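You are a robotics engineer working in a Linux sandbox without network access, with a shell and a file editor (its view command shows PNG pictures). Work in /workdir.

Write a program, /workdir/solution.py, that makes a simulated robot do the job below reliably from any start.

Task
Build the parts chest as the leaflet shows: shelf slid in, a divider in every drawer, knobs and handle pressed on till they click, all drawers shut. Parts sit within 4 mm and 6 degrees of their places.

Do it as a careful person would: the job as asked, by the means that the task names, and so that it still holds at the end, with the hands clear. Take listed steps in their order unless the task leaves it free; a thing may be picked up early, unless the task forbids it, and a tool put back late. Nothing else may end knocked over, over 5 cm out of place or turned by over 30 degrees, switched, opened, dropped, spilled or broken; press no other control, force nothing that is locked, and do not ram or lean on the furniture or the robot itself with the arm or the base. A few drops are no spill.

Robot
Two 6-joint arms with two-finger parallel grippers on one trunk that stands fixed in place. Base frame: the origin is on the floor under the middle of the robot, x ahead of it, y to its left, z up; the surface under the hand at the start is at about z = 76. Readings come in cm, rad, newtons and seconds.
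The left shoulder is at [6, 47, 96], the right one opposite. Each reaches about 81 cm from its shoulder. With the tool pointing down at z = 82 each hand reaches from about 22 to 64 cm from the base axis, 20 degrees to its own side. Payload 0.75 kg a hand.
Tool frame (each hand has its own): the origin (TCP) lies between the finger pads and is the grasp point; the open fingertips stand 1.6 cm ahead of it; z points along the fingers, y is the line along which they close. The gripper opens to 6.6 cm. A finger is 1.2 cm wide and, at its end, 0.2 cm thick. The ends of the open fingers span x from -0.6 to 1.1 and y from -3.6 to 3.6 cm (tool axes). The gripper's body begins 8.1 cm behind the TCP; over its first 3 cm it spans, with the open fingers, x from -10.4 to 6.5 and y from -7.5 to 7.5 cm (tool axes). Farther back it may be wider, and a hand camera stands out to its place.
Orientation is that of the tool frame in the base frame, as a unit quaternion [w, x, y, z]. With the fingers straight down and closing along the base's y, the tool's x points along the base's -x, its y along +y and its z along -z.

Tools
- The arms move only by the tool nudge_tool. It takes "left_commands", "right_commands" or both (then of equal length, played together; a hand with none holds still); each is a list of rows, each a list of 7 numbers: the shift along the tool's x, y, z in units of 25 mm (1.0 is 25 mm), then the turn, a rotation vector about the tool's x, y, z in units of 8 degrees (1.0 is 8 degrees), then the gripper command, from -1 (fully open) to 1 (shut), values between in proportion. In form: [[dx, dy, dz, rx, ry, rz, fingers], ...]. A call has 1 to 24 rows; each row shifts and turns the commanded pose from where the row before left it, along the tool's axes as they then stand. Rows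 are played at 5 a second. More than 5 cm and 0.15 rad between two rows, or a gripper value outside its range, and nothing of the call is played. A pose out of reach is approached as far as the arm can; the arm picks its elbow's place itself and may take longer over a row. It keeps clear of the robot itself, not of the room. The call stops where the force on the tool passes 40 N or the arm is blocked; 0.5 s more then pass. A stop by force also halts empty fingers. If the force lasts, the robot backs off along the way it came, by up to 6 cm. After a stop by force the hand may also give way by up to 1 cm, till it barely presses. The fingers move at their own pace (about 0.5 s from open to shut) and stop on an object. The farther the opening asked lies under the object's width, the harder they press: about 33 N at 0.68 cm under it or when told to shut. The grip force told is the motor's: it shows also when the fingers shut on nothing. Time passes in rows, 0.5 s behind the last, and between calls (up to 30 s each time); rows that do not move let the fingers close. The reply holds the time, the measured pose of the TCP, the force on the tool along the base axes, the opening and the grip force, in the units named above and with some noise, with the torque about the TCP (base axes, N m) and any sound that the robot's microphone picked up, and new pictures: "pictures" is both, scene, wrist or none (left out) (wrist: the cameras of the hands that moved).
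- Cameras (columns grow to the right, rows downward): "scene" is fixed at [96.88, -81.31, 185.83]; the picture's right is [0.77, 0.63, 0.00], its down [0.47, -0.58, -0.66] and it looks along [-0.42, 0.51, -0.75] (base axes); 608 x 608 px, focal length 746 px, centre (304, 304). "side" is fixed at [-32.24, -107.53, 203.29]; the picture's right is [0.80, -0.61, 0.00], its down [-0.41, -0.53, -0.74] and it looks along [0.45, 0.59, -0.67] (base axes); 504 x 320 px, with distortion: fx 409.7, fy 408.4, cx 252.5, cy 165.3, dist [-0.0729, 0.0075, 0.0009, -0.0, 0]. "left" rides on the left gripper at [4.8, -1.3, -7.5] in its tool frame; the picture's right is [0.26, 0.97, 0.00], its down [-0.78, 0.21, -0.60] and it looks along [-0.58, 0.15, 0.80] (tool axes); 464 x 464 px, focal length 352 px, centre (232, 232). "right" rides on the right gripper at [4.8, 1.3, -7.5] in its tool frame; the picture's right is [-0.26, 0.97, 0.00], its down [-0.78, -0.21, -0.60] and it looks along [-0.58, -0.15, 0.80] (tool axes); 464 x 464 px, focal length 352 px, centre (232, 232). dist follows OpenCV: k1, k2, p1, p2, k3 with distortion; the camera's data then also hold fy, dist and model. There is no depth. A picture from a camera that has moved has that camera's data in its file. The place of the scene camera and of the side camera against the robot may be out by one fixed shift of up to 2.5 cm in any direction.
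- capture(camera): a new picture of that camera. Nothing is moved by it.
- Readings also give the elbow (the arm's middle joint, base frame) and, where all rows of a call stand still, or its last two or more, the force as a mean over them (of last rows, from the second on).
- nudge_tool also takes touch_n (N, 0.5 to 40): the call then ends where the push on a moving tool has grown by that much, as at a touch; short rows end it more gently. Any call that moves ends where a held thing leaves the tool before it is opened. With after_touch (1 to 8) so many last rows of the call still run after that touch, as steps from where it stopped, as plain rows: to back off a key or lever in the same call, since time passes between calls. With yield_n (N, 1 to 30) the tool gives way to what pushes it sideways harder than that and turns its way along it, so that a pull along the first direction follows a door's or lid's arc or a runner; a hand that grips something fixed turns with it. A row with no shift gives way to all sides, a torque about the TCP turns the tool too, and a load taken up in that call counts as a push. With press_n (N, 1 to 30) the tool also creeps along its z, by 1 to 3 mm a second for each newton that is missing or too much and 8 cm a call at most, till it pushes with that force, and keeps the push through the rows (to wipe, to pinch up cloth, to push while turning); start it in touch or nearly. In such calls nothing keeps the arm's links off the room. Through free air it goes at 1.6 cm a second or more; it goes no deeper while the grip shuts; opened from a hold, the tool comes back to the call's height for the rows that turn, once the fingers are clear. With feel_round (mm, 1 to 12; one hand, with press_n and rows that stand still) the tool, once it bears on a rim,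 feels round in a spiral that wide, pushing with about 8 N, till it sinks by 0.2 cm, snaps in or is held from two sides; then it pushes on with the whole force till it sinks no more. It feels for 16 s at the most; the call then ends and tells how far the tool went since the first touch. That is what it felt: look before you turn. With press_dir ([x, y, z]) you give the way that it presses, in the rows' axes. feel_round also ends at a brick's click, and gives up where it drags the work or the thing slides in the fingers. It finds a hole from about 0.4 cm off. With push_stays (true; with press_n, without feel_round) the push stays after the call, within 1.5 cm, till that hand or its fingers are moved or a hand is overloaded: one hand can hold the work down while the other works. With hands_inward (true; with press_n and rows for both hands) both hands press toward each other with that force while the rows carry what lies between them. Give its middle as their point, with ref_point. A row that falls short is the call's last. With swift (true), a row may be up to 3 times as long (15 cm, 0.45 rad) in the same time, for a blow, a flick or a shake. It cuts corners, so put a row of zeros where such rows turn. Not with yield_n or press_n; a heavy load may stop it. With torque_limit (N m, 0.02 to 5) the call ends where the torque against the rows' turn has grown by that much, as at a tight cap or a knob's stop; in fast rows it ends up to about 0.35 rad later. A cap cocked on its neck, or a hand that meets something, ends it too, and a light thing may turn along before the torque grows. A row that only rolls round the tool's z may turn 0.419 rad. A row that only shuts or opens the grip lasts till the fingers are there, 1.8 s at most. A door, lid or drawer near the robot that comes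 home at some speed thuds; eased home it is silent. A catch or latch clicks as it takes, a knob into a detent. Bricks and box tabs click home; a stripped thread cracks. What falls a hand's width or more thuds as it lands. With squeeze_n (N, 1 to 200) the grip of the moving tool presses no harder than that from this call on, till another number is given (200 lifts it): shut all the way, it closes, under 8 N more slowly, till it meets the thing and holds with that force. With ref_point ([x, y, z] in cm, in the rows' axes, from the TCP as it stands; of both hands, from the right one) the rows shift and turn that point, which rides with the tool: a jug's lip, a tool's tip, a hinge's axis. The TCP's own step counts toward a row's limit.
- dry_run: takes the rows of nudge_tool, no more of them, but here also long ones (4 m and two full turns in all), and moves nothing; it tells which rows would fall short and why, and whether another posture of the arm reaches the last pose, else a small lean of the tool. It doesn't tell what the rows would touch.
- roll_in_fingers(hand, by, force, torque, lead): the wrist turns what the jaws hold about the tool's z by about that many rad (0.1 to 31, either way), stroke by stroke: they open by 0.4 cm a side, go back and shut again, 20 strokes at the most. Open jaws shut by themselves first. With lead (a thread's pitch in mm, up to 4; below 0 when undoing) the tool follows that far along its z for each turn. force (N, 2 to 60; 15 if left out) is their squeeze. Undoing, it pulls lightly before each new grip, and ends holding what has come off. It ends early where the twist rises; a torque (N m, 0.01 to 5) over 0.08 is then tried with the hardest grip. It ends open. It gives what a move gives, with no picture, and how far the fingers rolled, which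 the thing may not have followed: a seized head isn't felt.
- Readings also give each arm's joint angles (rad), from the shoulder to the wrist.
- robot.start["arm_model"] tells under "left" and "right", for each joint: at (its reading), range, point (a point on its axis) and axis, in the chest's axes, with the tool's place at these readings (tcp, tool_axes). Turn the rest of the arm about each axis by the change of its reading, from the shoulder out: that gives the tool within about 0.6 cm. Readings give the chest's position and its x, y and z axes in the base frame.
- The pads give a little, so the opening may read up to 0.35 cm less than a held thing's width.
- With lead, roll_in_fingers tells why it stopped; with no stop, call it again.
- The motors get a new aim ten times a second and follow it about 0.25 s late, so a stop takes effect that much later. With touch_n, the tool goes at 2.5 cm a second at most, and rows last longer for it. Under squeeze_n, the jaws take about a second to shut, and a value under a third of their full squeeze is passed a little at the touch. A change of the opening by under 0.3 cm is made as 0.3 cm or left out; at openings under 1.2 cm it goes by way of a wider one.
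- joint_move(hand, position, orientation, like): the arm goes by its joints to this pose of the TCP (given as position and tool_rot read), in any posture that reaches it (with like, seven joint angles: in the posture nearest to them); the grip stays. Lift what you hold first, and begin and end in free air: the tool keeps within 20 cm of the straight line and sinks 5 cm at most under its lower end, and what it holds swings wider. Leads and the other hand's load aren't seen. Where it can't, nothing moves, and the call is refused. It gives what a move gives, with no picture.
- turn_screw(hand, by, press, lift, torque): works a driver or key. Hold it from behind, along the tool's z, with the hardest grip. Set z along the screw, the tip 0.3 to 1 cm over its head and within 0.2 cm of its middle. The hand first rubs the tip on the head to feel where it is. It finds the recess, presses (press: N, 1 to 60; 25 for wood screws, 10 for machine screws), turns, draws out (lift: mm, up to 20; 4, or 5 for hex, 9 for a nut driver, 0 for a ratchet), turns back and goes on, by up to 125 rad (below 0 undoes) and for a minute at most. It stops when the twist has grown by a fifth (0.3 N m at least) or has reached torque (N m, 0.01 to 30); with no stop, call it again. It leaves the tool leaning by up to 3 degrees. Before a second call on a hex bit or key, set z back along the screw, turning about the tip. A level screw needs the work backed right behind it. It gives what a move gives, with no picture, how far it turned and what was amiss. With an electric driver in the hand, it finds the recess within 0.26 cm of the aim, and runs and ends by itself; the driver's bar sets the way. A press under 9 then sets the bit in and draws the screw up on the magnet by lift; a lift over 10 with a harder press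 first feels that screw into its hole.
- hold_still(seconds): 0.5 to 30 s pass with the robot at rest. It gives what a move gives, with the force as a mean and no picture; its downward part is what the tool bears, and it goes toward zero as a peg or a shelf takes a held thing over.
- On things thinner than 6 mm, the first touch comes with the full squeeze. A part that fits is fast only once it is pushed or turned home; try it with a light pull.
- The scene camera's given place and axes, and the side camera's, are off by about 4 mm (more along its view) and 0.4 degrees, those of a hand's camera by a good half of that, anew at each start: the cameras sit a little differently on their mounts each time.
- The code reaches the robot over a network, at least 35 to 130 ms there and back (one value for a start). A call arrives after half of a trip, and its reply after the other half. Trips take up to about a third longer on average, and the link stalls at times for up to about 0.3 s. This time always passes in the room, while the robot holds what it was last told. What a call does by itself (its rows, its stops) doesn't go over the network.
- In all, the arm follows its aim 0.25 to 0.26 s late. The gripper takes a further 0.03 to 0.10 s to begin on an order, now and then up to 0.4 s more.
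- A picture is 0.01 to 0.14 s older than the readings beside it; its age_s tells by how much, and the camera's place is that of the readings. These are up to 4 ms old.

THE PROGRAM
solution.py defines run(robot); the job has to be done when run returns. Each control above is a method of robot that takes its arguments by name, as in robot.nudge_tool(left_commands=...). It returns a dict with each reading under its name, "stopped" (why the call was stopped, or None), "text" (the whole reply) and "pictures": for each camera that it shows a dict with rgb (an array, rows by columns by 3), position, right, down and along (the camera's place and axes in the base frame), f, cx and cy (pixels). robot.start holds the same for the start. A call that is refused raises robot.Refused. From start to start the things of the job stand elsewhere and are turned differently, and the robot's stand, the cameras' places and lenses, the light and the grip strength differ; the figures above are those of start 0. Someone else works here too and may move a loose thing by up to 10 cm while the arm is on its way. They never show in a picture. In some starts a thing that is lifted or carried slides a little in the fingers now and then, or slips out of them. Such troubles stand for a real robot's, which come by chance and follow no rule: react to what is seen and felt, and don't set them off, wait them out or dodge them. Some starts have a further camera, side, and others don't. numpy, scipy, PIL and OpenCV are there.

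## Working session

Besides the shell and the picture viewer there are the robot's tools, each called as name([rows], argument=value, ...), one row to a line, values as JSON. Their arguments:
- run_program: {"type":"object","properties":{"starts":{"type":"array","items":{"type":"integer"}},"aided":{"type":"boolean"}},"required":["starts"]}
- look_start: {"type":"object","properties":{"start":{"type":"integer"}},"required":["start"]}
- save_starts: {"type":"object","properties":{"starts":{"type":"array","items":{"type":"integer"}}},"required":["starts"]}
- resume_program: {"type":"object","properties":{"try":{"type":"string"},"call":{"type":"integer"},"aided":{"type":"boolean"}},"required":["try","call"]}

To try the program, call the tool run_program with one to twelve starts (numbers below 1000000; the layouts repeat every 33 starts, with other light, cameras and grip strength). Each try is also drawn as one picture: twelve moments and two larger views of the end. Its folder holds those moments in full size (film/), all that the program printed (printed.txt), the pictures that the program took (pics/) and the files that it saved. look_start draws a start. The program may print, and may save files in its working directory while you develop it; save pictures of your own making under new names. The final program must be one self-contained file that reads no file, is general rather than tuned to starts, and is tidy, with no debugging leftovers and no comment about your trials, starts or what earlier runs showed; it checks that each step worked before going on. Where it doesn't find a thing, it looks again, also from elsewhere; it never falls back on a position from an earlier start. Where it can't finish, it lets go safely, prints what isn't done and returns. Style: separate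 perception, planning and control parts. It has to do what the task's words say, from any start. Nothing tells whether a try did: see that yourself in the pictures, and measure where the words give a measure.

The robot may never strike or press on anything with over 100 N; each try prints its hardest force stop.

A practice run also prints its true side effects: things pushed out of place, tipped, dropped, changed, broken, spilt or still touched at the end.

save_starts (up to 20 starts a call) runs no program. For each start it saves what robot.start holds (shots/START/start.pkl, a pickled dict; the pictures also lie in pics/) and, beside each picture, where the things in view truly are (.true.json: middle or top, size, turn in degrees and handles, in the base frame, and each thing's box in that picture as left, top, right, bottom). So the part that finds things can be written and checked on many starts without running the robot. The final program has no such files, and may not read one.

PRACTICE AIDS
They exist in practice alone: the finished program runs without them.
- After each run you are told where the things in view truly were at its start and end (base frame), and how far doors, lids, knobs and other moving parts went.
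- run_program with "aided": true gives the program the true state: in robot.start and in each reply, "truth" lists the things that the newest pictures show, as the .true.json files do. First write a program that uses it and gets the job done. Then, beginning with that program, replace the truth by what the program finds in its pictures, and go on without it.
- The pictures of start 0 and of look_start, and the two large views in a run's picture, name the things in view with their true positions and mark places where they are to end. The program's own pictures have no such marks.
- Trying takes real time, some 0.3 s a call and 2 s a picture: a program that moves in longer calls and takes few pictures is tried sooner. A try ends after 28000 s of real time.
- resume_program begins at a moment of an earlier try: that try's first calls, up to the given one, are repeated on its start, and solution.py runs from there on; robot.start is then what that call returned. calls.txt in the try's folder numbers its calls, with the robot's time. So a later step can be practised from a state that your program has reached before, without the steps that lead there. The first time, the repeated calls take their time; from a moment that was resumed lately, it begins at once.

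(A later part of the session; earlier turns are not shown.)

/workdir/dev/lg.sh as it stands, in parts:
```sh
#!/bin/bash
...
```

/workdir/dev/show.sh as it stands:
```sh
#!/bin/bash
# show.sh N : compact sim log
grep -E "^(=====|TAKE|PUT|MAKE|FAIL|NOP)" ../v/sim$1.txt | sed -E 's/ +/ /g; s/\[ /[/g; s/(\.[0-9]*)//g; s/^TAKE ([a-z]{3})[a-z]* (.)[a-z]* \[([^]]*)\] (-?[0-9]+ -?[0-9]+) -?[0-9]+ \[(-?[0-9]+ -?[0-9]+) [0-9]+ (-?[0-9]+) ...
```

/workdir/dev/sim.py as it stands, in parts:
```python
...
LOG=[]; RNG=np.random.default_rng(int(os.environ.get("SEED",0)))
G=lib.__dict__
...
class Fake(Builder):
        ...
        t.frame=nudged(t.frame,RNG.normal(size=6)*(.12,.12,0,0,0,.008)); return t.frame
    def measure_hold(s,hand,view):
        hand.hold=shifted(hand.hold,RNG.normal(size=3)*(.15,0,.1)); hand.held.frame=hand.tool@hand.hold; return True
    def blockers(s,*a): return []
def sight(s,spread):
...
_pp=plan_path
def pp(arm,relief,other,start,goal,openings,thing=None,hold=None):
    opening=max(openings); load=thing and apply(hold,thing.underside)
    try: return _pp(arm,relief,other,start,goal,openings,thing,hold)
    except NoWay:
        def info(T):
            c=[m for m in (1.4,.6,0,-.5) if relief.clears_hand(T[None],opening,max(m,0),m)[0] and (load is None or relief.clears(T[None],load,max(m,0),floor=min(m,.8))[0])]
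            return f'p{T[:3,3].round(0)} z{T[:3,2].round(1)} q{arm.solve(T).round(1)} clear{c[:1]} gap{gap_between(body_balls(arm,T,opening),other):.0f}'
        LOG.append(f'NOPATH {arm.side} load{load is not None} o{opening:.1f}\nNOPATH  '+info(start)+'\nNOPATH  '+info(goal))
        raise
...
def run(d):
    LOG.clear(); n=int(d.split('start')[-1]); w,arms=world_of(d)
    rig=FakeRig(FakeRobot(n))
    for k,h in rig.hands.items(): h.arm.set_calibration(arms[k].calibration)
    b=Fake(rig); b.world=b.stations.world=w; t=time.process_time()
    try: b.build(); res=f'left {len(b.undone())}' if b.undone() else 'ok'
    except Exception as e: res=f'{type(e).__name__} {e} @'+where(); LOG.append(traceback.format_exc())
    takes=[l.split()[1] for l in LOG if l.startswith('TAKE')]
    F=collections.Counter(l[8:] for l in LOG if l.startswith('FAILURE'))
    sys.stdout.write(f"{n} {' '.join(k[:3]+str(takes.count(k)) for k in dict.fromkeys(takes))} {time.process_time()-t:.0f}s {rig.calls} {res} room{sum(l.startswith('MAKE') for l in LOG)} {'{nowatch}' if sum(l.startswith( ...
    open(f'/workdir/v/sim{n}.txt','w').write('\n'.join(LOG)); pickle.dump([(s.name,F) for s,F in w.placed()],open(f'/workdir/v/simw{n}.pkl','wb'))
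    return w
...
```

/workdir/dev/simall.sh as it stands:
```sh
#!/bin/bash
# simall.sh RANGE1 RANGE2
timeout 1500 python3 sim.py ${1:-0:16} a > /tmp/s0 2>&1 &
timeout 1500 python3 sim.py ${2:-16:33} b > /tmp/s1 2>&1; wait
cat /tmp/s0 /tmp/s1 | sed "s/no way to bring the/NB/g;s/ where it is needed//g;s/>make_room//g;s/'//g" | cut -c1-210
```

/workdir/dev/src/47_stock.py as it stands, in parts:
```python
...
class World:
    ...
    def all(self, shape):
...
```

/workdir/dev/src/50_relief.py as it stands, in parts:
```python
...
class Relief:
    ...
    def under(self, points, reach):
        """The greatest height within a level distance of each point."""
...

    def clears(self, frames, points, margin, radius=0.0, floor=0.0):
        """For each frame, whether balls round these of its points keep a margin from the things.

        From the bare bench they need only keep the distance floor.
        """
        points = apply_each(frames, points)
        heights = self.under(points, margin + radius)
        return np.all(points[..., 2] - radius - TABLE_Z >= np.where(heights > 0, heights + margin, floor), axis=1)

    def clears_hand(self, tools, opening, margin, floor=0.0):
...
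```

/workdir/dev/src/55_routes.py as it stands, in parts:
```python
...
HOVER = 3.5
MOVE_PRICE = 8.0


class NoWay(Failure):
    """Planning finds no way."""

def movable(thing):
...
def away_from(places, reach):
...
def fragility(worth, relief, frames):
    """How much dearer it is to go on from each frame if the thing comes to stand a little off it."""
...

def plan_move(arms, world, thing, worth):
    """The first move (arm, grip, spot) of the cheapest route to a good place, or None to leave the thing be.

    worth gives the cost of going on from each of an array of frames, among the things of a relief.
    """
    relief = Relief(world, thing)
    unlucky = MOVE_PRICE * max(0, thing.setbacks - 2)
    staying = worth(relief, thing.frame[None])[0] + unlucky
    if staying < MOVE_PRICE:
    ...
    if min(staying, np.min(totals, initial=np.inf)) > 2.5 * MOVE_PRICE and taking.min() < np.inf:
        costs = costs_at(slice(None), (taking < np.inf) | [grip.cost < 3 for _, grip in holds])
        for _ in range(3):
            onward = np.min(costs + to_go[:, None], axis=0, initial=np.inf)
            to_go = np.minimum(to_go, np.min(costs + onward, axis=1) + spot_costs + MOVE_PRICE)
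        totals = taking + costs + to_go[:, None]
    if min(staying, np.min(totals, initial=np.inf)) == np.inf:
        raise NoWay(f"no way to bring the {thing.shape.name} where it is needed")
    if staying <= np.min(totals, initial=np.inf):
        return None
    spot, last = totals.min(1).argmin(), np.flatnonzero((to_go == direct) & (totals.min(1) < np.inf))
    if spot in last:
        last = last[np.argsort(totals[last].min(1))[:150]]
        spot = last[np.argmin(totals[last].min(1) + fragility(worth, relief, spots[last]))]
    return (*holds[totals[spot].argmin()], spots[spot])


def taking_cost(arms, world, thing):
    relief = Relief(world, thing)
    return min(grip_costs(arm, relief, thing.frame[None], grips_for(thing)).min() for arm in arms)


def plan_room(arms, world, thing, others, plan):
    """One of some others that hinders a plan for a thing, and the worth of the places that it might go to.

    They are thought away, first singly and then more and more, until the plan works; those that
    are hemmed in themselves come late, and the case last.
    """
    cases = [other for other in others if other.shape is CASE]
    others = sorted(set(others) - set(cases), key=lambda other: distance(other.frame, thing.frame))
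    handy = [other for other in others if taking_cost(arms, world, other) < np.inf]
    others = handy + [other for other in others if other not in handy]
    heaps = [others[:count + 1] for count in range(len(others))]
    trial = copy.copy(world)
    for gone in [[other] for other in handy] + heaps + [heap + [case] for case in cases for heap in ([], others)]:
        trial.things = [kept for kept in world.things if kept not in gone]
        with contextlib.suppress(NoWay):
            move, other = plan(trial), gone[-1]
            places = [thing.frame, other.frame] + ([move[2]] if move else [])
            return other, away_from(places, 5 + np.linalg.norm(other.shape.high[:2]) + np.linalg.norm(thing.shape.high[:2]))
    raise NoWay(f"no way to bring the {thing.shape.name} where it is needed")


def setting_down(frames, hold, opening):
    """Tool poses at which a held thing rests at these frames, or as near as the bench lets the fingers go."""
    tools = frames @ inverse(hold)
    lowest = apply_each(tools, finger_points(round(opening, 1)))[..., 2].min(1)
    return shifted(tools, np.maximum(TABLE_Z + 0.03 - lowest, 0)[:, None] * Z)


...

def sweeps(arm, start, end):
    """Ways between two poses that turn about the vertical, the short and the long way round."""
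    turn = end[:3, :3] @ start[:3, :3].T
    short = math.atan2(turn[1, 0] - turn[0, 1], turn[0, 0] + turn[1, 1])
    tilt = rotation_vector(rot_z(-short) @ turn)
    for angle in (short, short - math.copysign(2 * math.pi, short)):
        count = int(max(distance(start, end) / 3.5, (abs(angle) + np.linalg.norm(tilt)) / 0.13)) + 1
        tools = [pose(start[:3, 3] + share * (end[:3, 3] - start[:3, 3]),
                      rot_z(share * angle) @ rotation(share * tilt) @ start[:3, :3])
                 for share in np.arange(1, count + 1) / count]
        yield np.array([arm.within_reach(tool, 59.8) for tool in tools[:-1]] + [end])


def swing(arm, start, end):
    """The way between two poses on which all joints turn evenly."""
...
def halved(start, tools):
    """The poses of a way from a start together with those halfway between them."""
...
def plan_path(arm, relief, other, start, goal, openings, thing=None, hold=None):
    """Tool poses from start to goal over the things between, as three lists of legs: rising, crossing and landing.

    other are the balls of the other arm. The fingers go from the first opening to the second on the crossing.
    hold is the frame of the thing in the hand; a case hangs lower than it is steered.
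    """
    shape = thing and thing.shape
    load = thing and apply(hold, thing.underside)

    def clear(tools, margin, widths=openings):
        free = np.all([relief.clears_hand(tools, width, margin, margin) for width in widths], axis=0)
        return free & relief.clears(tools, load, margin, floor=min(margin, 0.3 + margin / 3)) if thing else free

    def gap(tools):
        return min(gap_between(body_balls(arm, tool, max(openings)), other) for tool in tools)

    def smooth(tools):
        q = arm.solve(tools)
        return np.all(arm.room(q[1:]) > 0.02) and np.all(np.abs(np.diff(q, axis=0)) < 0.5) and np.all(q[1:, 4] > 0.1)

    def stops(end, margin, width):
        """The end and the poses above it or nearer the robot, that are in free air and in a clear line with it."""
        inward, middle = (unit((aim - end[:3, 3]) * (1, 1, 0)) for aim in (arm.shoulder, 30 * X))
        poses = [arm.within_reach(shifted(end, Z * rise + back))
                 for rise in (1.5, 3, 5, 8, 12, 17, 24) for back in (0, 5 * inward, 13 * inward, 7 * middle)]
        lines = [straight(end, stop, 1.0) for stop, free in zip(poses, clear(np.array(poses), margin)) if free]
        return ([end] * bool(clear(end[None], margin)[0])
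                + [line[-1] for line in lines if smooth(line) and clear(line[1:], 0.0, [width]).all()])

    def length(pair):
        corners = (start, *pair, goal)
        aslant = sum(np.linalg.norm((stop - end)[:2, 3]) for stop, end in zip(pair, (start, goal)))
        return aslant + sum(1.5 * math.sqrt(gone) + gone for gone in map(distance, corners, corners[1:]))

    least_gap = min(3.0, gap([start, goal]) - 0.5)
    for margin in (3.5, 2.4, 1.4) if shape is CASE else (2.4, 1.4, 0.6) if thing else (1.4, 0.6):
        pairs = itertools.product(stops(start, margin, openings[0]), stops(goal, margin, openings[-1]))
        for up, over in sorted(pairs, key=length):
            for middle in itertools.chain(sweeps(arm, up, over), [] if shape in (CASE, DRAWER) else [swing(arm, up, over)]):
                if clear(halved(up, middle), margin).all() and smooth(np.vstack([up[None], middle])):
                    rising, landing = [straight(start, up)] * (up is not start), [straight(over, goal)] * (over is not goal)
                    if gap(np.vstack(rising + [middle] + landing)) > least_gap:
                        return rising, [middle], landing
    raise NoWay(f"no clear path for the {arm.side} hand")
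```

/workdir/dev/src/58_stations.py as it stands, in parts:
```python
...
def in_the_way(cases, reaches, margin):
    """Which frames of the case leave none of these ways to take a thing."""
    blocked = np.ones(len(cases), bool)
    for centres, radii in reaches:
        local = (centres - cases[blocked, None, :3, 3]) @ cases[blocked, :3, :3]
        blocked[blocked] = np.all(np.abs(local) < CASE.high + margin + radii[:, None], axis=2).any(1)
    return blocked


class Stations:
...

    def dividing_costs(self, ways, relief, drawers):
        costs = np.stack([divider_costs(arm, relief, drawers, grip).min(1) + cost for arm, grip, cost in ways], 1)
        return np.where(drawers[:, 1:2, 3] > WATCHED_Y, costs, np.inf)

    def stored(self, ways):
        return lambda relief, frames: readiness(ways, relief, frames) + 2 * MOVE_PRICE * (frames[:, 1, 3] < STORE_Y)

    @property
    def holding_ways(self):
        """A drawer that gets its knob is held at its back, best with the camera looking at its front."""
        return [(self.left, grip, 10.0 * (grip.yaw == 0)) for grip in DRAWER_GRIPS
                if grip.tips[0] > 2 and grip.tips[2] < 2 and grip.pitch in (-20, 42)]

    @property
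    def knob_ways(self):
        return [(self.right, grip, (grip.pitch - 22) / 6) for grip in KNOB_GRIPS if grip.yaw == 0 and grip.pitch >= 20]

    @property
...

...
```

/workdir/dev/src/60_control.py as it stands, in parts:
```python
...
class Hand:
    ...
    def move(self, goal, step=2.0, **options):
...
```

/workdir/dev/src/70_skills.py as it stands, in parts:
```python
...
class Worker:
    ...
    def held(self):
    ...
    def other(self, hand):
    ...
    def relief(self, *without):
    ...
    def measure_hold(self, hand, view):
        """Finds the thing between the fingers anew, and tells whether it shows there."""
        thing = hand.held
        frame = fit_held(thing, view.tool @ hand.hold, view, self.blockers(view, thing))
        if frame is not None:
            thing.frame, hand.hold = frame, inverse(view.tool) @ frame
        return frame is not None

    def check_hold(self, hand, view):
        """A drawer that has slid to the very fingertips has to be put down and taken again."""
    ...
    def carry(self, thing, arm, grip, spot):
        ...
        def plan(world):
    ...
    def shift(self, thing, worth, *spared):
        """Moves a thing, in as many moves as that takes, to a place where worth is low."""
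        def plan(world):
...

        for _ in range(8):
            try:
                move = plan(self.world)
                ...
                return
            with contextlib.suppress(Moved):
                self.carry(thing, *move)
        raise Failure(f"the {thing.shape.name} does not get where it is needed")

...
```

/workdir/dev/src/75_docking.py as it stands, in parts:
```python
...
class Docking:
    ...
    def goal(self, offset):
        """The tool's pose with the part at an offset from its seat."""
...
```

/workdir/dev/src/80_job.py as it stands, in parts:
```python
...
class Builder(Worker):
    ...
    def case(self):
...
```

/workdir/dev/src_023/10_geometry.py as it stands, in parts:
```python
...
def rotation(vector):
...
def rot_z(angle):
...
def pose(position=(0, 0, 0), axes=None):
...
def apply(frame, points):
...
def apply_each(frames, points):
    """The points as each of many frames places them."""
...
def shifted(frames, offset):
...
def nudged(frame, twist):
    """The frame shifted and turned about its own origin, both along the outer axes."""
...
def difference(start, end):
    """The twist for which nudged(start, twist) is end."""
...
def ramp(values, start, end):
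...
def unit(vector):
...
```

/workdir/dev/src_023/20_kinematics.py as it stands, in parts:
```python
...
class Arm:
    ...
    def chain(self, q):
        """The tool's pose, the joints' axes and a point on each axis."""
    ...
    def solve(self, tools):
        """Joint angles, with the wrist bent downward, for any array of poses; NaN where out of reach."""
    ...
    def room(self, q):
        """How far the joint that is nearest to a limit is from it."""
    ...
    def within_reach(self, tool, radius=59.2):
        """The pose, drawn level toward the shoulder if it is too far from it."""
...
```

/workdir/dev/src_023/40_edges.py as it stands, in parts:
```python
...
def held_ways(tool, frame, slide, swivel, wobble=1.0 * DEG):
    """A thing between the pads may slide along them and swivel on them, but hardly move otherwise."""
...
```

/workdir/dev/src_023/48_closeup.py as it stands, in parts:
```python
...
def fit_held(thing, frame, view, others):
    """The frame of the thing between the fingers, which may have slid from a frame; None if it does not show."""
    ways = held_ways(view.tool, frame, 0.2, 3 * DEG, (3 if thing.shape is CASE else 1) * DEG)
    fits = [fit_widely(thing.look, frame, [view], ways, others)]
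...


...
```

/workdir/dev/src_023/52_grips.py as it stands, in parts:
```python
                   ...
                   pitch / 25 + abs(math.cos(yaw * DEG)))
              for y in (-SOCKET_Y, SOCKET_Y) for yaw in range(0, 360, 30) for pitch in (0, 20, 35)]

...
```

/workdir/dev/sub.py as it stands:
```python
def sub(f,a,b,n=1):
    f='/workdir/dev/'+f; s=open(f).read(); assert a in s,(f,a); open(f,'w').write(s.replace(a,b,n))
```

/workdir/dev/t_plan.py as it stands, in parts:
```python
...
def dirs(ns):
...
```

```bash
cd /workdir/dev; rm -rf src_024; cp -r src src_024
cat > /tmp/ed.py <<'E'
from sub import sub
sub('src/52_grips.py','''              for y in (-SOCKET_Y, SOCKET_Y) for yaw in range(0, 360, 30) for pitch in (0, 20, 35)]''',
'''              for y in (-SOCKET_Y, SOCKET_Y) for yaw in np.add.outer((0, 180), (0, 45, 67.5, 90, 112.5, 135)).flat
              for pitch in (0, 20, 35)]''')
sub('src/50_relief.py','''    def clears(self, frames, points, margin, radius=0.0, floor=0.0):
        """For each frame, whether balls round these of its points keep a margin from the things.

        From the bare bench they need only keep the distance floor.
        """''','''    def clears(self, frames, points, margin, radius=0.0, floor=0.0, droop=0.0):
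        """For each frame, whether balls round these of its points keep a margin from the things, and droop more above them.

        From the bare bench they need only keep the distance floor.
        """''')
sub('src/50_relief.py','heights + margin, floor)','heights + margin + droop, floor)')
sub('src/55_routes.py','''def plan_move(arms''','''def case_touches(cases, points, margins):
    """Which frames of the case come within their margins of some of the points."""
    local = (points - cases[:, None, :3, 3]) @ cases[:, :3, :3]
    return np.all(np.abs(local) < CASE.high + np.reshape(margins, (-1, 1)), axis=2).any(1)


def passed_over(case, spots, things):
    """Which of the things the case would pass over on its straight way to a spot: a row for each spot."""
    twists = [difference(case.frame, spot) for spot in spots]
    frames = np.array([nudged(case.frame, share * twist) for twist in twists for share in np.arange(1, 12) / 12])
    return np.stack([case_touches(frames, apply(thing.frame, thing.underside), 0.9).reshape(len(spots), -1).any(1)
                     for thing in things], 1)


def crossing_costs(case, spots, things):
    """The case has little to hold it by, so it is kept low: parts are cleared from its way, and the rest shunned."""
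    return passed_over(case, spots, things) @ [MOVE_PRICE * (1 if movable(thing) else 2.5) for thing in things]


def plan_move(arms''')
sub('src/55_routes.py','''    if staying <= np.min(totals, initial=np.inf):
        return None
    spot, last = totals.min(1).argmin(), np.flatnonzero((to_go == direct) & (totals.min(1) < np.inf))
    if spot in last:
        last = last[np.argsort(totals[last].min(1))[:150]]
        spot = last[np.argmin(totals[last].min(1) + fragility(worth, relief, spots[last]))]
    return (*holds[totals[spot].argmin()], spots[spot])
''','''    if staying <= np.min(totals, initial=np.inf):
        return None
    least = totals.min(1)
    final = to_go[least.argmin()] == direct[least.argmin()]
    rivals = np.flatnonzero((to_go == direct) & (least < np.inf) if final else least < least.min() + MOVE_PRICE)
    rivals = rivals[np.argsort(least[rivals])[:400 if thing.shape is CASE else 150]]
    if thing.shape is CASE:
        totals[rivals] += crossing_costs(thing, spots[rivals], relief.things)[:, None] + np.stack(
            [2 * wrist_turns(arm, thing.frame @ grip.pose, spots[rivals] @ grip.pose) for arm, grip in holds], 1)
        if staying <= totals[rivals].min():
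            return None
    spot = rivals[np.argmin(totals[rivals].min(1) + (fragility(worth, relief, spots[rivals]) if final else 0))]
    return (*holds[totals[spot].argmin()], spots[spot])
''')
sub('src/55_routes.py','''def plan_move(arms''','''def wrist_turns(arm, start, ends):
    """By how much the hand has to turn the long way round to get from one pose to each of others."""
    return np.nan_to_num(np.maximum(np.abs(arm.solve(ends)[:, 5] - arm.solve(start)[5]) - math.pi, 0)) * MOVE_PRICE / 2


def plan_move(arms''')
sub('src/55_routes.py','[2 * wrist_turns(','[wrist_turns(')
sub('src/55_routes.py','''    """By how much the hand has to turn the long way round to get from one pose to each of others."""
    return np.nan_to_num(np.maximum(np.abs(arm.solve(ends)[:, 5] - arm.solve(start)[5]) - math.pi, 0)) * MOVE_PRICE / 2''',
'''    """A cost for each of the ends at which the hand only gets from a start by turning the long way round."""
    return 2 * MOVE_PRICE * ramp(np.nan_to_num(np.abs(arm.solve(ends)[:, 5] - arm.solve(start)[5])), 2.8, 4.5)''')
sub('src/55_routes.py','''            move, other = plan(trial), gone[-1]
            places = [thing.frame, other.frame] + ([move[2]] if move else [])
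            return other, away_from(places, 5 + np.linalg.norm(other.shape.high[:2]) + np.linalg.norm(thing.shape.high[:2]))
''','''            move, other = plan(trial), gone[-1]
            return other, away_from([thing.frame, other.frame] + ([move[2]] if move else []), 5 + thing.radius + other.radius)
''')
sub('src/55_routes.py','''def setting_down(''','''def plan_clearing(arms, world, case, spot):
    """A part that lies in the case's way to a spot and can be moved, and the worth of places for it; or None."""
    parts = [thing for thing in world.things if movable(thing) and thing is not case]
    for part in itertools.compress(parts, passed_over(case, [spot], parts)[0] if parts else ()):
        worth = away_from(np.linspace(case.frame, spot, 5), 1.5 + case.radius + part.radius)
        with contextlib.suppress(NoWay):
            if plan_move(arms, world, part, worth):
                return part, worth
    return None


def setting_down(''')
sub('src/55_routes.py','''def sweeps(arm, start, end):
    """Ways between two poses that turn about the vertical, the short and the long way round."""
''','''def sweeps(arm, start, end, pivot):
    """Ways between two poses that turn about the vertical through a point of the tool, the short and the long way round."""
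    first, last = apply(start, pivot), apply(end, pivot)
''')
sub('src/55_routes.py','''        tools = [pose(start[:3, 3] + share * (end[:3, 3] - start[:3, 3]),
                      rot_z(share * angle) @ rotation(share * tilt) @ start[:3, :3])
                 for share in np.arange(1, count + 1) / count]''','''        tools = [pose(first + share * (last - first), rot_z(share * angle) @ rotation(share * tilt) @ start[:3, :3])
                 @ pose(-pivot) for share in np.arange(1, count + 1) / count]''')
sub('src/55_routes.py','''    hold is the frame of the thing in the hand; a case hangs lower than it is steered.
    """
    shape = thing and thing.shape
    load = thing and apply(hold, thing.underside)

    def clear(tools, margin, widths=openings):
        free = np.all([relief.clears_hand(tools, width, margin, margin) for width in widths], axis=0)
        return free & relief.clears(tools, load, margin, floor=min(margin, 0.3 + margin / 3)) if thing else free
''','''    hold is the frame of the thing in the hand. A case hangs askew, and goes round things rather than over them.
    """
    shape = thing and thing.shape
    load = thing and apply(hold, thing.underside)
    pivot = hold[:3, 3] if shape is CASE else 0 * Z

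    def clear(tools, margin, droop=0.0, widths=openings):
        free = np.all([relief.clears_hand(tools, width, margin, margin) for width in widths], axis=0)
        return free & relief.clears(tools, load, margin, 0, min(margin, 0.3 + margin / 3), droop) if thing else free
''')
sub('src/55_routes.py','def stops(end, margin, width):','def stops(end, room, width):')
sub('src/55_routes.py','clear(np.array(poses), margin))','clear(np.array(poses), *room))')
sub('src/55_routes.py','''bool(clear(end[None], margin)[0])
                + [line[-1] for line in lines if smooth(line) and clear(line[1:], 0.0, [width]).all()])''','''bool(clear(end[None], *room)[0])
                + [line[-1] for line in lines if smooth(line) and clear(line[1:], 0.0, widths=[width]).all()])''')
sub('src/55_routes.py','''    for margin in (3.5, 2.4, 1.4) if shape is CASE else (2.4, 1.4, 0.6) if thing else (1.4, 0.6):
        pairs = itertools.product(stops(start, margin, openings[0]), stops(goal, margin, openings[-1]))
        for up, over in sorted(pairs, key=length):
            for middle in itertools.chain(sweeps(arm, up, over), [] if shape in (CASE, DRAWER) else [swing(arm, up, over)]):
                if clear(halved(up, middle), margin).all() and smooth(np.vstack([up[None], middle])):''','''    for room in CASE_ROOM if shape is CASE else LOAD_ROOM if thing else HAND_ROOM:
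        pairs = itertools.product(stops(start, room, openings[0]), stops(goal, room, openings[-1]))
        for up, over in sorted(pairs, key=length):
            swings = [] if shape in (CASE, DRAWER) else [swing(arm, up, over)]
            for middle in itertools.chain(sweeps(arm, up, over, pivot), swings):
                if clear(halved(up, middle), *room).all() and smooth(np.vstack([up[None], middle])):''')
sub('src/55_routes.py','''MOVE_PRICE = 8.0
''','''MOVE_PRICE = 8.0
# The room that a path keeps from things, in the order in which it is tried: all round, and more above them
HAND_ROOM, LOAD_ROOM = [(1.4, 0), (0.6, 0)], [(2.4, 0), (1.4, 0), (0.6, 0)]
CASE_ROOM = [(1.2, 99), (0.5, 99), (1.4, 2.6), (0.6, 2.0)]
''')
sub('src/58_stations.py','''        local = (centres - cases[blocked, None, :3, 3]) @ cases[blocked, :3, :3]
        blocked[blocked] = np.all(np.abs(local) < CASE.high + margin + radii[:, None], axis=2).any(1)
''','''        blocked[blocked] = case_touches(cases[blocked], centres, margin + radii)
''')
sub('src/47_stock.py','''    @property
    def underside(self):''','''    @property
    def radius(self):
        return float(np.linalg.norm(self.shape.high[:2]))

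    @property
    def underside(self):''')
sub('src/70_skills.py','''        """Finds the thing between the fingers anew, and tells whether it shows there."""
        thing = hand.held
''','''        """Finds the thing between the fingers anew, and tells whether it shows there.

        The case only swivels, and rights itself as it is set down.
        """
        thing = hand.held
        if thing.shape is CASE:
            return True
''')
sub('src/48_closeup.py','held_ways(view.tool, frame, 0.2, 3 * DEG, (3 if thing.shape is CASE else 1) * DEG)','held_ways(view.tool, frame, 0.2, 3 * DEG, 1 * DEG)')
sub('src/70_skills.py','''        for _ in range(8):
            try:''','''        for _ in range(12):
            try:''')
sub('src/70_skills.py','''            with contextlib.suppress(Moved):
                self.carry(thing, *move)
''','''            clearing = thing.shape is CASE and plan_clearing(self.free_arms, self.world, thing, move[2])
            if clearing:
                log("MAKE WAY", clearing[0].shape.name)
                self.shift(*clearing, thing)
                continue
            with contextlib.suppress(Moved):
                self.carry(thing, *move)
''')
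sub('sim.py','''    try: return _pp(arm,relief,other,start,goal,openings,thing,hold)
''','''    try:
        r=_pp(arm,relief,other,start,goal,openings,thing,hold)
        if thing and thing.shape is CASE:
            T=np.vstack(sum(r,[])); P=apply_each(T,load); over=relief.under(P,0.2).max()
            LOG.append(f'LIFT {P[...,2].min(1).max()-76:.1f} over {over:.1f} n{len(T)}'); CUR.append(f'{P[...,2].min(1).max()-76:.0f}'+('!' if over else ''))
        return r
''')
sub('sim.py','LOG.clear(); n=','LOG.clear(); CUR.clear(); n=')
sub('sim.py',"room{sum(l.startswith('MAKE') for l in LOG)}","room{sum(l.startswith('MAKE R') for l in LOG)} way{sum(l.startswith('MAKE W') for l in LOG)} lifts {','.join(CUR)}")
sub('sim.py','''    def measure_hold(s,hand,view):
''','''    def measure_hold(s,hand,view):
        if hand.held.shape is CASE: return True
''')
sub('show.sh','MAKE|','MAKE|LIFT|')
E
python3 /tmp/ed.py; grep -n "def held_ways" -A8 src/40*; (time ./simall.sh 0:5 5:10) 2>&1
```

```text
196:def held_ways(tool, frame, slide, swivel, wobble=1.0 * DEG):
197-    """A thing between the pads may slide along them and swivel on them, but hardly move otherwise."""
198-    x, y, z = tool[:3, :3].T
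199-    lever = frame[:3, 3] - apply(tool, Z * 0.8)
200-    return ([np.r_[shift, 0, 0, 0] for shift in (x * slide, y * 0.04, z * slide)]
201-            + [np.r_[cross(turn, lever), turn] for turn in (x * wobble, y * swivel, z * wobble)])
0 cas2 she1 dra24 div6 kno7 han2 38s 732 ok room0  
1 she1 dra25 div6 kno9 cas1 han1 34s 744 ok room1  
2 she1 dra24 div6 kno10 cas2 han1 37s 759 ok room1  
3 cas3 she1 dra24 div6 kno8 han1 37s 735 ok room0  
4 cas2 she1 dra24 div6 kno9 han2 37s 747 ok room0  
5 she1 dra24 div6 kno10 cas1 han1 34s 726 ok room0  
6 cas3 she1 dra24 div6 kno8 han1 34s 720 ok room0  
7 she1 dra24 div6 kno10 cas1 han1 32s 735 ok room0  
8 cas3 she2 kno11 dra24 div6 han1 43s 784 ok room1  
9 han2 cas4 she1 dra24 div6 kno10 47s 791 ok room3  

real	3m12.207s
user	6m11.479s
sys	0m1.215sTraceback (most recent call last):
  File "/tmp/ed.py", line 1, in <module>
    from sub import sub
ModuleNotFoundError: No module named 'sub'
```

```bash
cd /workdir/dev; cat >> /tmp/ed.py <<'E'
sub('src/48_closeup.py','0.2, 3 * DEG, 1 * DEG)','0.2, 3 * DEG)')
sub('src/40_edges.py','swivel, wobble=1.0 * DEG):','swivel):')
sub('src/40_edges.py','(x * wobble, y * swivel, z * wobble)','(x * DEG, y * swivel, z * DEG)')
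E
PYTHONPATH=. python3 /tmp/ed.py && (time ./simall.sh 0:5 5:10) 2>&1
```

```text
0 cas2 she1 dra37 div6 kno7 han2 63s 879 ok room5 way0 lifts 2,2  
1 she1 dra25 div6 kno9 cas1 han1 35s 739 ok room1 way0 lifts 2  
2 she1 dra25 div6 kno10 cas2 han1 37s 765 ok room1 way0 lifts 2,2  
3 dra24 cas3 kno9 she1 div6 han1 44s 744 ok room0 way2 lifts 2,14,2  
4 cas2 she1 dra24 div6 kno9 han2 38s 747 ok room0 way0 lifts 2,2  
5 she1 dra24 div6 kno10 cas1 han1 33s 724 ok room0 way0 lifts 2  
6 cas3 she1 div6 dra23 kno8 han1 34s 707 ok room0 way0 lifts 2,2,2  
7 she1 dra25 div6 kno10 cas1 han1 33s 751 ok room0 way0 lifts 2  
8 dra31 cas3 she1 div6 kno10 han1 48s 860 ok room0 way3 lifts 2,2,2  
9 han3 cas3 she1 dra24 div6 kno10 45s 788 ok room2 way0 lifts 19,2,2  

real	3m38.014s
user	6m47.834s
sys	0m1.296s
```

```bash
cd /workdir/dev; ./show.sh 0 | cut -c1-420; echo; ./show.sh 3 | head -3 | cut -c1-600; echo;  ./show.sh 9 | head -3 | cut -c1-500; cat simv.py
```

```text
=she Tcas-l(315 20)@54 7,-32 >53 6,15 LIFT 1 over 0 n7 Tshe-r(0 40)@71 -25,-10 
=div Tdra-l(0 0)@45 25,-5 >41 18,60 Tdra-r(0 42)@41 18,60 >47 -8,120 Tdiv-r(-90 15)@51 -31,81 
=div Tdra-l(180 25)@47 -8,119 >43 20,-150 MAKE ROOM for drawer drawer Tdra-l(180 40)@43 20,-149 >53 50,120 Tdra-l(0 0)@47 34,-6 >41 18,60 Tdra-r(0 42)@41 17,60 >47 -8,120 Tdiv-r(-90 15)@52 -28,81 
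=div Tdra-r(0 42)@47 -7,120 >41 18,60 MAKE ROOM for drawer drawer Tdra-l(180 40)@41 18,60 >41 58,-90 Tdra-l(0 0)@45 42,-0 >41 18,60 Tdra-r(0 42)@41 17,60 >47 -8,120 Tdiv-r(-90 15)@52 -25,81 
=div Tdra-r(0 42)@47 -8,120 >41 18,60 MAKE ROOM for drawer drawer Tdra-l(180 40)@41 17,59 >41 34,-90 Tdra-l(0 25)@60 31,-2 >41 18,-120 Tdra-r(180 42)@41 18,-120 >47 -8,-60 Tdiv-r(-90 15)@53 -22,81 
=div Tdra-r(180 42)@47 -8,-58 >41 18,-120 MAKE ROOM for drawer drawer Tdra-l(180 0)@41 17,-119 >43 44,180 Tdra-l(0 20)@59 38,-7 >41 18,-120 Tdra-r(180 42)@41 17,-120 >47 -8,-60 Tdiv-r(-90 15)@53 -19,81 
=div Tdra-r(180 42)@47 -8,-60 >41 18,-120 MAKE ROOM for drawer drawer Tdra-l(0 40)@41 17,-119 >55 38,60 Tdra-l(180 0)@57 22,17 >41 18,-120 Tdra-r(180 42)@41 18,-119 >47 -8,-60 Tdiv-r(-90 15)@54 -16,81 
=kno Tkno-r(0 22)@48 -40,-99 Tdra-l(180 42)@41 33,-89 >43 26,-120 
=kno Tkno-r(0 22)@36 -11,-14 Tdra-l(180 42)@41 57,-90 >43 58,120 
=kno Tkno-r(0 22)@39 -42,126 Tdra-l(180 42)@53 49,119 >53 52,90 
=kno Tdra-l(0 0)@55 37,60 >53 30,90 Tkno-r(0 22)@38 -17,9 Tdra-l(180 42)@53 29,91 >53 30,90 
=kno Tdra-r(180 42)@47 -7,-60 >41 16,-120 Tkno-r(0 22)@41 -8,-84 Tdra-l(180 42)@41 16,-120 >49 38,-150 
=kno Tdra-l(180 0)@43 44,179 >41 44,-120 Tkno-r(180 22)@60 -39,130 >53 -42,90 Tkno-r(0 22)@53 -41,89 Tdra-l(180 42)@41 43,-119 >41 44,-120 
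=dra Tcas-l(270 20)@53 5,15 >51 10,0 LIFT 1 over 0 n3 
=dra Tdra-l(0 25)@53 52,89 
=dra Tdra-l(0 25)@43 57,119 
=dra Tdra-l(0 25)@41 43,-119 
=dra Tdra-l(0 25)@43 25,-120 
=dra Tdra-l(0 25)@49 37,-150 
=dra Tdra-l(180 0)@53 30,89 
=han Than-r(180 20)@56 -8,92 >43 -8,90 Than-l(0 25)@43 -8,89
===== checking that the drawers are shut 


=she MAKE WAY drawer Tdra-l(0 25)@61 22,-1 >42 -6,0 Tcas-l(135 35)@60 5,176 >58 20,150 LIFT 1 over 0 n5 MAKE WAY knob Tkno-l(180 22)@49 7,-151 >38 20,30 Tcas-l(247 35)@58 20,150 >58 2,30 LIFT 13 over 0 n21 Tshe-r(0 25)@63 -25,-1 
=div Tdiv-r(-90 15)@52 -27,95 


=she MAKE ROOM for case handle Than-r(0 25)@47 -5,-129 >53 -57,-90 Tcas-r(270 0)@54 -20,5 >49 -12,0 LIFT 18 over 0 n11 Tshe-r(0 25)@61 -43,2 
=div Tdra-l(0 40)@43 3,-8 >39 -2,-90 Tdiv-r(-90 15)@52 -51,92 
from t_plan import *
ns=list(eval('np.r_['+sys.argv[1]+']')); ims=[]
for n,d in zip(ns,dirs(ns)):
    w,_=world_of(d)
    if len(sys.argv)<4:
        w.things=[]
        for s,F in pickle.load(open(f'../v/simw{n}.pkl','rb')): w.things.append(Thing(SHAPES[s])); w.things[-1].frame=F
    ims.append(rimg(w,.75))
cv2.imwrite('../v/a.png',mont(ims,int(sys.argv[2]),ns))
```

```bash
cd /workdir/dev; cat > /tmp/dbg.py <<'E'
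import sys; sys.argv=['x']; sys.path.insert(0,'/workdir/dev')
from sim import *
import sim
old=G['plan_path']
def pp2(arm,relief,other,start,goal,openings,thing=None,hold=None):
    r=old(arm,relief,other,start,goal,openings,thing,hold)
    if thing and thing.shape is CASE and float(LOG[-1].split()[1])>5:
        load=apply(hold,thing.underside)
        print([ (l[-1][:3,3].round(0)) for leg in r for l in leg], start[:3,3], goal[:3,3])
        for m in sweeps(arm,start,goal,hold[:3,3]):
            T=halved(start,m); q=arm.solve(m)
            print('n',len(m),'hand',[relief.clears_hand(T,openings[0],x,x).mean() for x in (1.2,.5)],'load',[relief.clears(T,load,x,0,.4,99).mean() for x in (1.2,.5,.2)],'ends',[relief.clears(np.array([start,goal]),load,x,0,.4,99) for x in (.5,.2)],'room',arm.room(q).min(),q[:,4].min(),np.abs(np.diff(q,axis=0)).max())
        raise KeyboardInterrupt
    return r
G['plan_path']=pp2
for d in dirs([9,3]):
    try: sim.run(d)
    except KeyboardInterrupt: pass
E
python3 /tmp/dbg.py; python3 simv.py 0,3,8,9 4 x
```

```text
[array([ 40.,   7., 106.]), array([42.,  8., 89.])] [48.89 -7.95 89.61] [41.89  8.48 89.31]
n 10 hand [np.float64(1.0), np.float64(1.0)] load [np.float64(0.5), np.float64(0.8), np.float64(0.85)] ends [array([ True,  True]), array([ True,  True])] room 0.36866716335309213 0.6136052141019965 0.21100441876804202
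n 39 hand [np.float64(1.0), np.float64(1.0)] load [np.float64(0.24358974358974358), np.float64(0.28205128205128205), np.float64(0.28205128205128205)] ends [array([ True,  True]), array([ True,  True])] room -0.13546800132092018 0.7991191229533944 6.1453414821330945
3 dra25 cas3 kno9 han2 she1 div6 43s 769 ok room0 way3 lifts 2,2,2  
```

View /workdir/v/a.png

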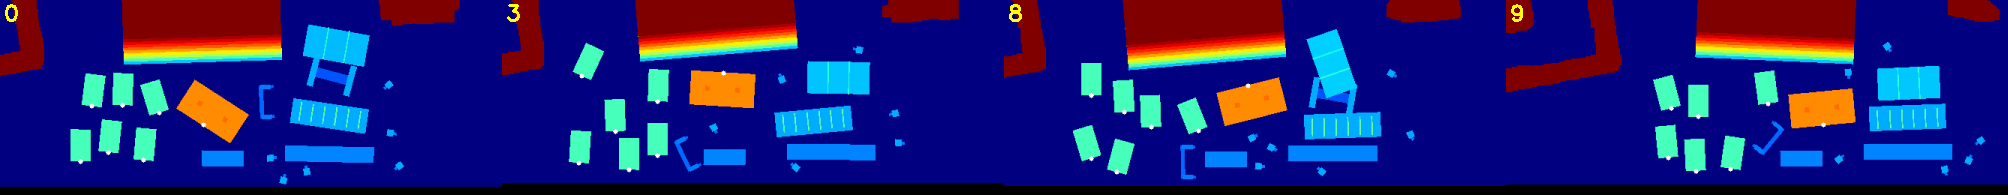

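```bash
cd /workdir/dev; cat > /tmp/ed.py <<'E'
from sub import sub
sub('src/55_routes.py','''        """The end and the poses above it or nearer the robot, that are in free air and in a clear line with it."""
        inward, middle = (unit((aim - end[:3, 3]) * (1, 1, 0)) for aim in (arm.shoulder, 30 * X))
        poses = [arm.within_reach(shifted(end, Z * rise + back))
                 for rise in (1.5, 3, 5, 8, 12, 17, 24) for back in (0, 5 * inward, 13 * inward, 7 * middle)]
''','''        """The end and the poses above or beside it that are in free air and in a clear line with it."""
        inward, middle = (unit((aim - end[:3, 3]) * (1, 1, 0)) for aim in (arm.shoulder, 30 * X))
        offsets = ([rot_z(yaw * DEG) @ X * reach for yaw in range(0, 360, 45) for reach in (2, 5)] if room[1] == ROUND else
                   [Z * rise + back for rise in (1.5, 3, 5, 8, 12, 17, 24) for back in (0, 5 * inward, 13 * inward, 7 * middle)])
        poses = [arm.within_reach(shifted(end, offset)) for offset in offsets]
''')
sub('src/55_routes.py','clear(line[1:], 0.0, widths=[width])','clear(line[1:], 0.0, room[1], [width])')
sub('src/55_routes.py','''CASE_ROOM = [(1.2, 99), (0.5, 99),''','''CASE_ROOM = [(1.2, ROUND), (0.5, ROUND),''')
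sub('src/55_routes.py','''MOVE_PRICE = 8.0
''','''MOVE_PRICE = 8.0
ROUND = math.inf
''')
E
PYTHONPATH=. python3 /tmp/ed.py && (time ./simall.sh 8:21 21:33,3) 2>&1
```

```text
Still running in the background as job /tmp/bash_jobs.1000/c981ac559968 (pid 10898).
```

```bash
cd /workdir/dev; W=130 ./lg.sh 024_start35 640 717 3 | grep -v "sag\|steer" | cut -c1-130 | tail -42
```

```text
688 trust [0.98 1. 0.9] 0.4
688 SIGHT knob lead [-1.19 -0.32 0.01] rot [0.1 0.34 -0.73] ERR [-0.29 0.18 0.16]
688 ENTERED -0.39 of 0.6 [-0.32 0.01]
690 sighting knob left [0 0 0 0 0 0] 0.0 0
690 sighting drawer left [-0.01 0 0 -0.06 0 0.02] 0.89 81
690 sighting knob right [0 -0.01 0 0.05 -0.03 -0.3] 0.96 32
690 sighting drawer right [-0.03 0.01 -0.01 -0.17 0.1 -0.48] 0.95 61
690 trust [0.98 1. 0.95] 0.2
690 SIGHT knob lead [-1.9 -0.37 0.05] rot [0.35 -0.13 -0.22] ERR [-0.34 0.08 0.19]
696 sighting knob left [0 0 0 0 0 0] 0.0 0
696 sighting drawer left [-0.01 -0.01 0 0 0.01 0.15] 0.89 81
696 sighting knob right [0 0 0 -0.06 0.05 -0.16] 0.96 32
696 sighting drawer right [-0.05 0 -0.01 -0.21 0 -0.19] 0.95 60
696 trust [0.98 1. 0.96] 0.2
696 SIGHT knob lead [-1.58 -0.08 0.17] rot [0.03 -0.05 0.09] ERR [-0.34 0.15 0.2]
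699 sighting knob left [0 0 0 0 0 0] 0.0 0
699 sighting drawer left [0.04 0 0.01 0.15 0.03 0.11] 0.9 81
699 sighting knob right [0 -0.01 -0.01 0.07 0.14 -0.31] 0.97 32
699 sighting drawer right [-0.08 0.03 0.03 -0.2 0.11 -0.36] 0.87 57
699 trust [0.97 1. 0.92] 0.3
699 SIGHT knob lead [-1.07 -0.03 0.12] rot [0.02 0.6 -0.59] ERR [-0.33 0.16 0.18]
699 ENTERED -0.27 of 0.6 [-0.03 0.12]
701 sighting knob left [0 0 0 0 0 0] 0.0 0
701 sighting drawer left [-0.03 0 0 0.04 0 -0.01] 0.89 81
701 sighting knob right [0.07 0.01 -0.07 0.09 -0.21 0.25] 0.98 33
701 sighting drawer right [-0.01 -0.04 0.01 0.36 0.04 0.15] 0.92 62
701 trust [0.97 0.99 0.97] 0.9
701 SIGHT knob lead [-1.87 -0.11 -0.03] rot [-0.19 0.31 -0.03] ERR [-0.23 0.09 0.22]
708 sighting knob left [0 0 0 0 0 0] 0.0 0
708 sighting drawer left [0.01 0 0 -0.15 -0.09 -0.05] 0.89 81
708 sighting knob right [0.03 0 -0.02 0.06 -0.41 0.21] 0.99 34
708 sighting drawer right [-0.04 0.03 0 -0.27 -0.01 -0.35] 0.87 61
708 trust [0.99 1. 0.98] 0.2
708 SIGHT knob lead [-1.56 -0.04 -0.09] rot [0.27 -0.14 0.31] ERR [-0.2 0.08 0.18]
715 sighting knob left [0 0 0 0 0 0] 0.0 0
715 sighting drawer left [0 0 0 0.01 -0.01 0.02] 0.89 81
715 sighting knob right [0.02 0 -0.01 0.18 -0.26 0.12] 0.99 34
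715 sighting drawer right [-0.01 0 -0.01 0.17 0.17 0.19] 0.87 57
715 trust [0.98 1. 0.98] 0.2
715 SIGHT knob lead [-1.02 -0.07 -0.04] rot [-0.05 0.22 -0.67] ERR [-0.24 0.04 0.15]
715 ENTERED -0.22 of 0.6 [-0.07 -0.04]
716 FAILURE the knob does not go in fit_knob>attempts cpu49 w704
```

```bash
cd /workdir/dev; cat > kn.py <<'E'
import sys,re,glob
for run in sys.argv[1:]:
  for d in sorted(glob.glob(f'/workdir/runs/{run}*')):
    print(d.split('/')[-1]); cur=None; last=None
    def nums(s): return ' '.join(f'{float(x):.2f}'.replace('0.','.') for x in re.findall(r'-?\d+\.?\d*',s))
    for l in open(d+'/log.txt'):
        w=l.split()
        if len(w)<2: continue
        if w[1]=='TAKE' and w[2]=='knob': kg=re.search(r'\] (\S+ \S+)',l[8:]).group(1)
        if w[1]=='TAKE' and w[2]=='drawer': dg=re.search(r'\] (\S+ \S+)',l[8:]).group(1)
        if w[1]=='MEET': cur=[w[0]]; meet=nums(l[l.index('MEET'):]).split(); 
        if cur is None: continue
        if w[1]=='SIGHT': last=l
        if w[1]=='ENTERED':
            if len(cur)==1: cur.append(f'k({kg}) d({dg}) yaw{meet[3][:-3]} roll{meet[8][:-3]} ERR '+nums(last[last.index('ERR'):]))
            cur.append('E'+w[2])
        if w[1]=='PUSH' and 'snap' in l: cur.append('snap'+w[2])
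        if w[1]=='FAILURE': cur.append('FAIL')
        if w[1]=='=====': print(' ',*cur); cur=None
E
python3 kn.py 024_start35 024_start42 024_start63 024_start47 024_start33
```

```text
024_start35
  [610] k(0 22) d(180 42) yaw12 roll-45 ERR -.30 .19 .22 E-0.28 E-0.37 E-0.3 E-0.39 E-0.27 E-0.22 FAIL
  [767] k(0 22) d(180 42) yaw12 roll-45 ERR 15.48 .43 6.91 E0.41 snap16.5
  [839] k(0 22) d(180 42) yaw12 roll-45 ERR -.02 -.00 .05 E0.02 E0.52 snap16.5
  [931] k(0 22) d(180 42) yaw12 roll-45 ERR 24.19 7.87 4.37 E0.21 E0.44 snap16.5
  [1039] k(0 22) d(180 42) yaw12 roll-45 ERR -.06 .24 .05 E0.28 E0.42 snap13
  [1126] k(0 22) d(180 42) yaw12 roll-45 ERR -22.42 14.04 1.01 E0.21 E0.14 E0.12 E0.23 E0.08 E0.26 FAIL
  [1291] k(0 22) d(180 42) yaw12 roll-45 ERR -22.42 14.27 .74 E0.14 E0.36 snap16.5
  [1436] k(0 22) d(180 42) yaw12 roll-45 ERR -22.76 13.31 -1.22 E-0.03 E0.45 snap16.5
024_start42
  [627] k(0 22) d(180 42) yaw12 roll-45 ERR 37.54 -28.47 17.06 E-0.16 E0.53 snap16.5
  [706] k(0 22) d(180 42) yaw12 roll-45 ERR -.07 .05 .00 E0.37 snap16.5
  [801] k(0 22) d(180 42) yaw12 roll-45 ERR 38.38 -27.70 17.35 E0.38 snap13
  [888] k(0 22) d(180 42) yaw12 roll-45 ERR -.42 .28 .13 E-0.25 E-0.32 E-0.29 E-0.53 E-0.48 E-0.4 FAIL
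  [1039] k(0 22) d(180 42) yaw12 roll-45 ERR -.01 .12 -.07 E0.02 E0.42 snap16.5
  [1142] k(0 22) d(180 42) yaw12 roll-45 ERR -28.25 11.94 -.25 E-0.03 E0.06 E0.44 snap13
  [1325] k(0 22) d(180 42) yaw12 roll-45 ERR -28.11 11.34 -.31 E0.16 E0.5 snap13
024_start63
  [765] k(0 22) d(180 42) yaw75 roll-45 ERR -.06 .07 .08 E0.55 snap13
  [827] k(0 22) d(180 42) yaw75 roll-45 ERR -51.85 -.71 9.17 E0.16 E0.31 snap13
  [907] k(0 22) d(180 42) yaw75 roll-45 ERR -52.62 -1.13 6.38 E0.46 snap13
  [966] FAIL
  [1037] k(0 22) d(180 42) yaw75 roll-45 ERR -5.71 -.95 14.84 E-0.11 E-0.16 E-0.13 E-0.35 E0.27 E-0.32 FAIL
  [1191] k(0 22) d(180 42) yaw75 roll-45 ERR -52.31 .79 6.14 E0.41 snap13
  [1269] k(0 22) d(180 42) yaw75 roll-45 ERR -52.47 -.88 6.20 E0.15 E0.51 snap16.5
  [1386] k(0 22) d(180 42) yaw75 roll-45 ERR -.01 .07 -.03 E0.5 snap13
024_start47
  [588] k(0 22) d(180 42) yaw6 roll45 ERR 1.75 -6.50 2.82 E0.52 snap16.5
  [648] k(0 22) d(180 42) yaw6 roll45 ERR 1.93 -6.53 1.83 E0.53 snap16.5
  [712] k(0 22) d(180 42) yaw6 roll45 ERR 1.40 -6.58 2.72 E0.45 snap16.5
  [771] k(0 22) d(180 42) yaw6 roll45 ERR -.04 -.04 .07 E0.47 snap16.5
  [842] k(0 22) d(180 42) yaw6 roll45 ERR -9.53 -9.98 1.08 E0.33 snap16.5
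  [942] k(0 22) d(180 42) yaw6 roll45 ERR .04 -.05 -.03 E0.48 snap16.5
024_start33
  [834] k(0 22) d(180 42) yaw75 roll45 ERR 4.30 -4.10 9.22 E0.57 snap16.5
  [903] k(0 22) d(180 42) yaw75 roll45 ERR 4.06 -3.35 9.13 E0.29 E0.5 snap16.5
  [983] k(0 22) d(180 42) yaw75 roll45 ERR 4.34 -4.07 9.13 E0.27 E0.4 snap16.5
  [1071] k(0 22) d(180 42) yaw75 roll45 ERR -.03 .12 .05 E0.5 snap13
  [1152] k(0 22) d(180 42) yaw75 roll45 ERR -.04 .01 -.01 E0.47 snap16.5
  [1270] k(0 22) d(180 42) yaw75 roll45 ERR -28.07 -13.81 4.19 E-0.01 E0.06 E0.57 snap13
```

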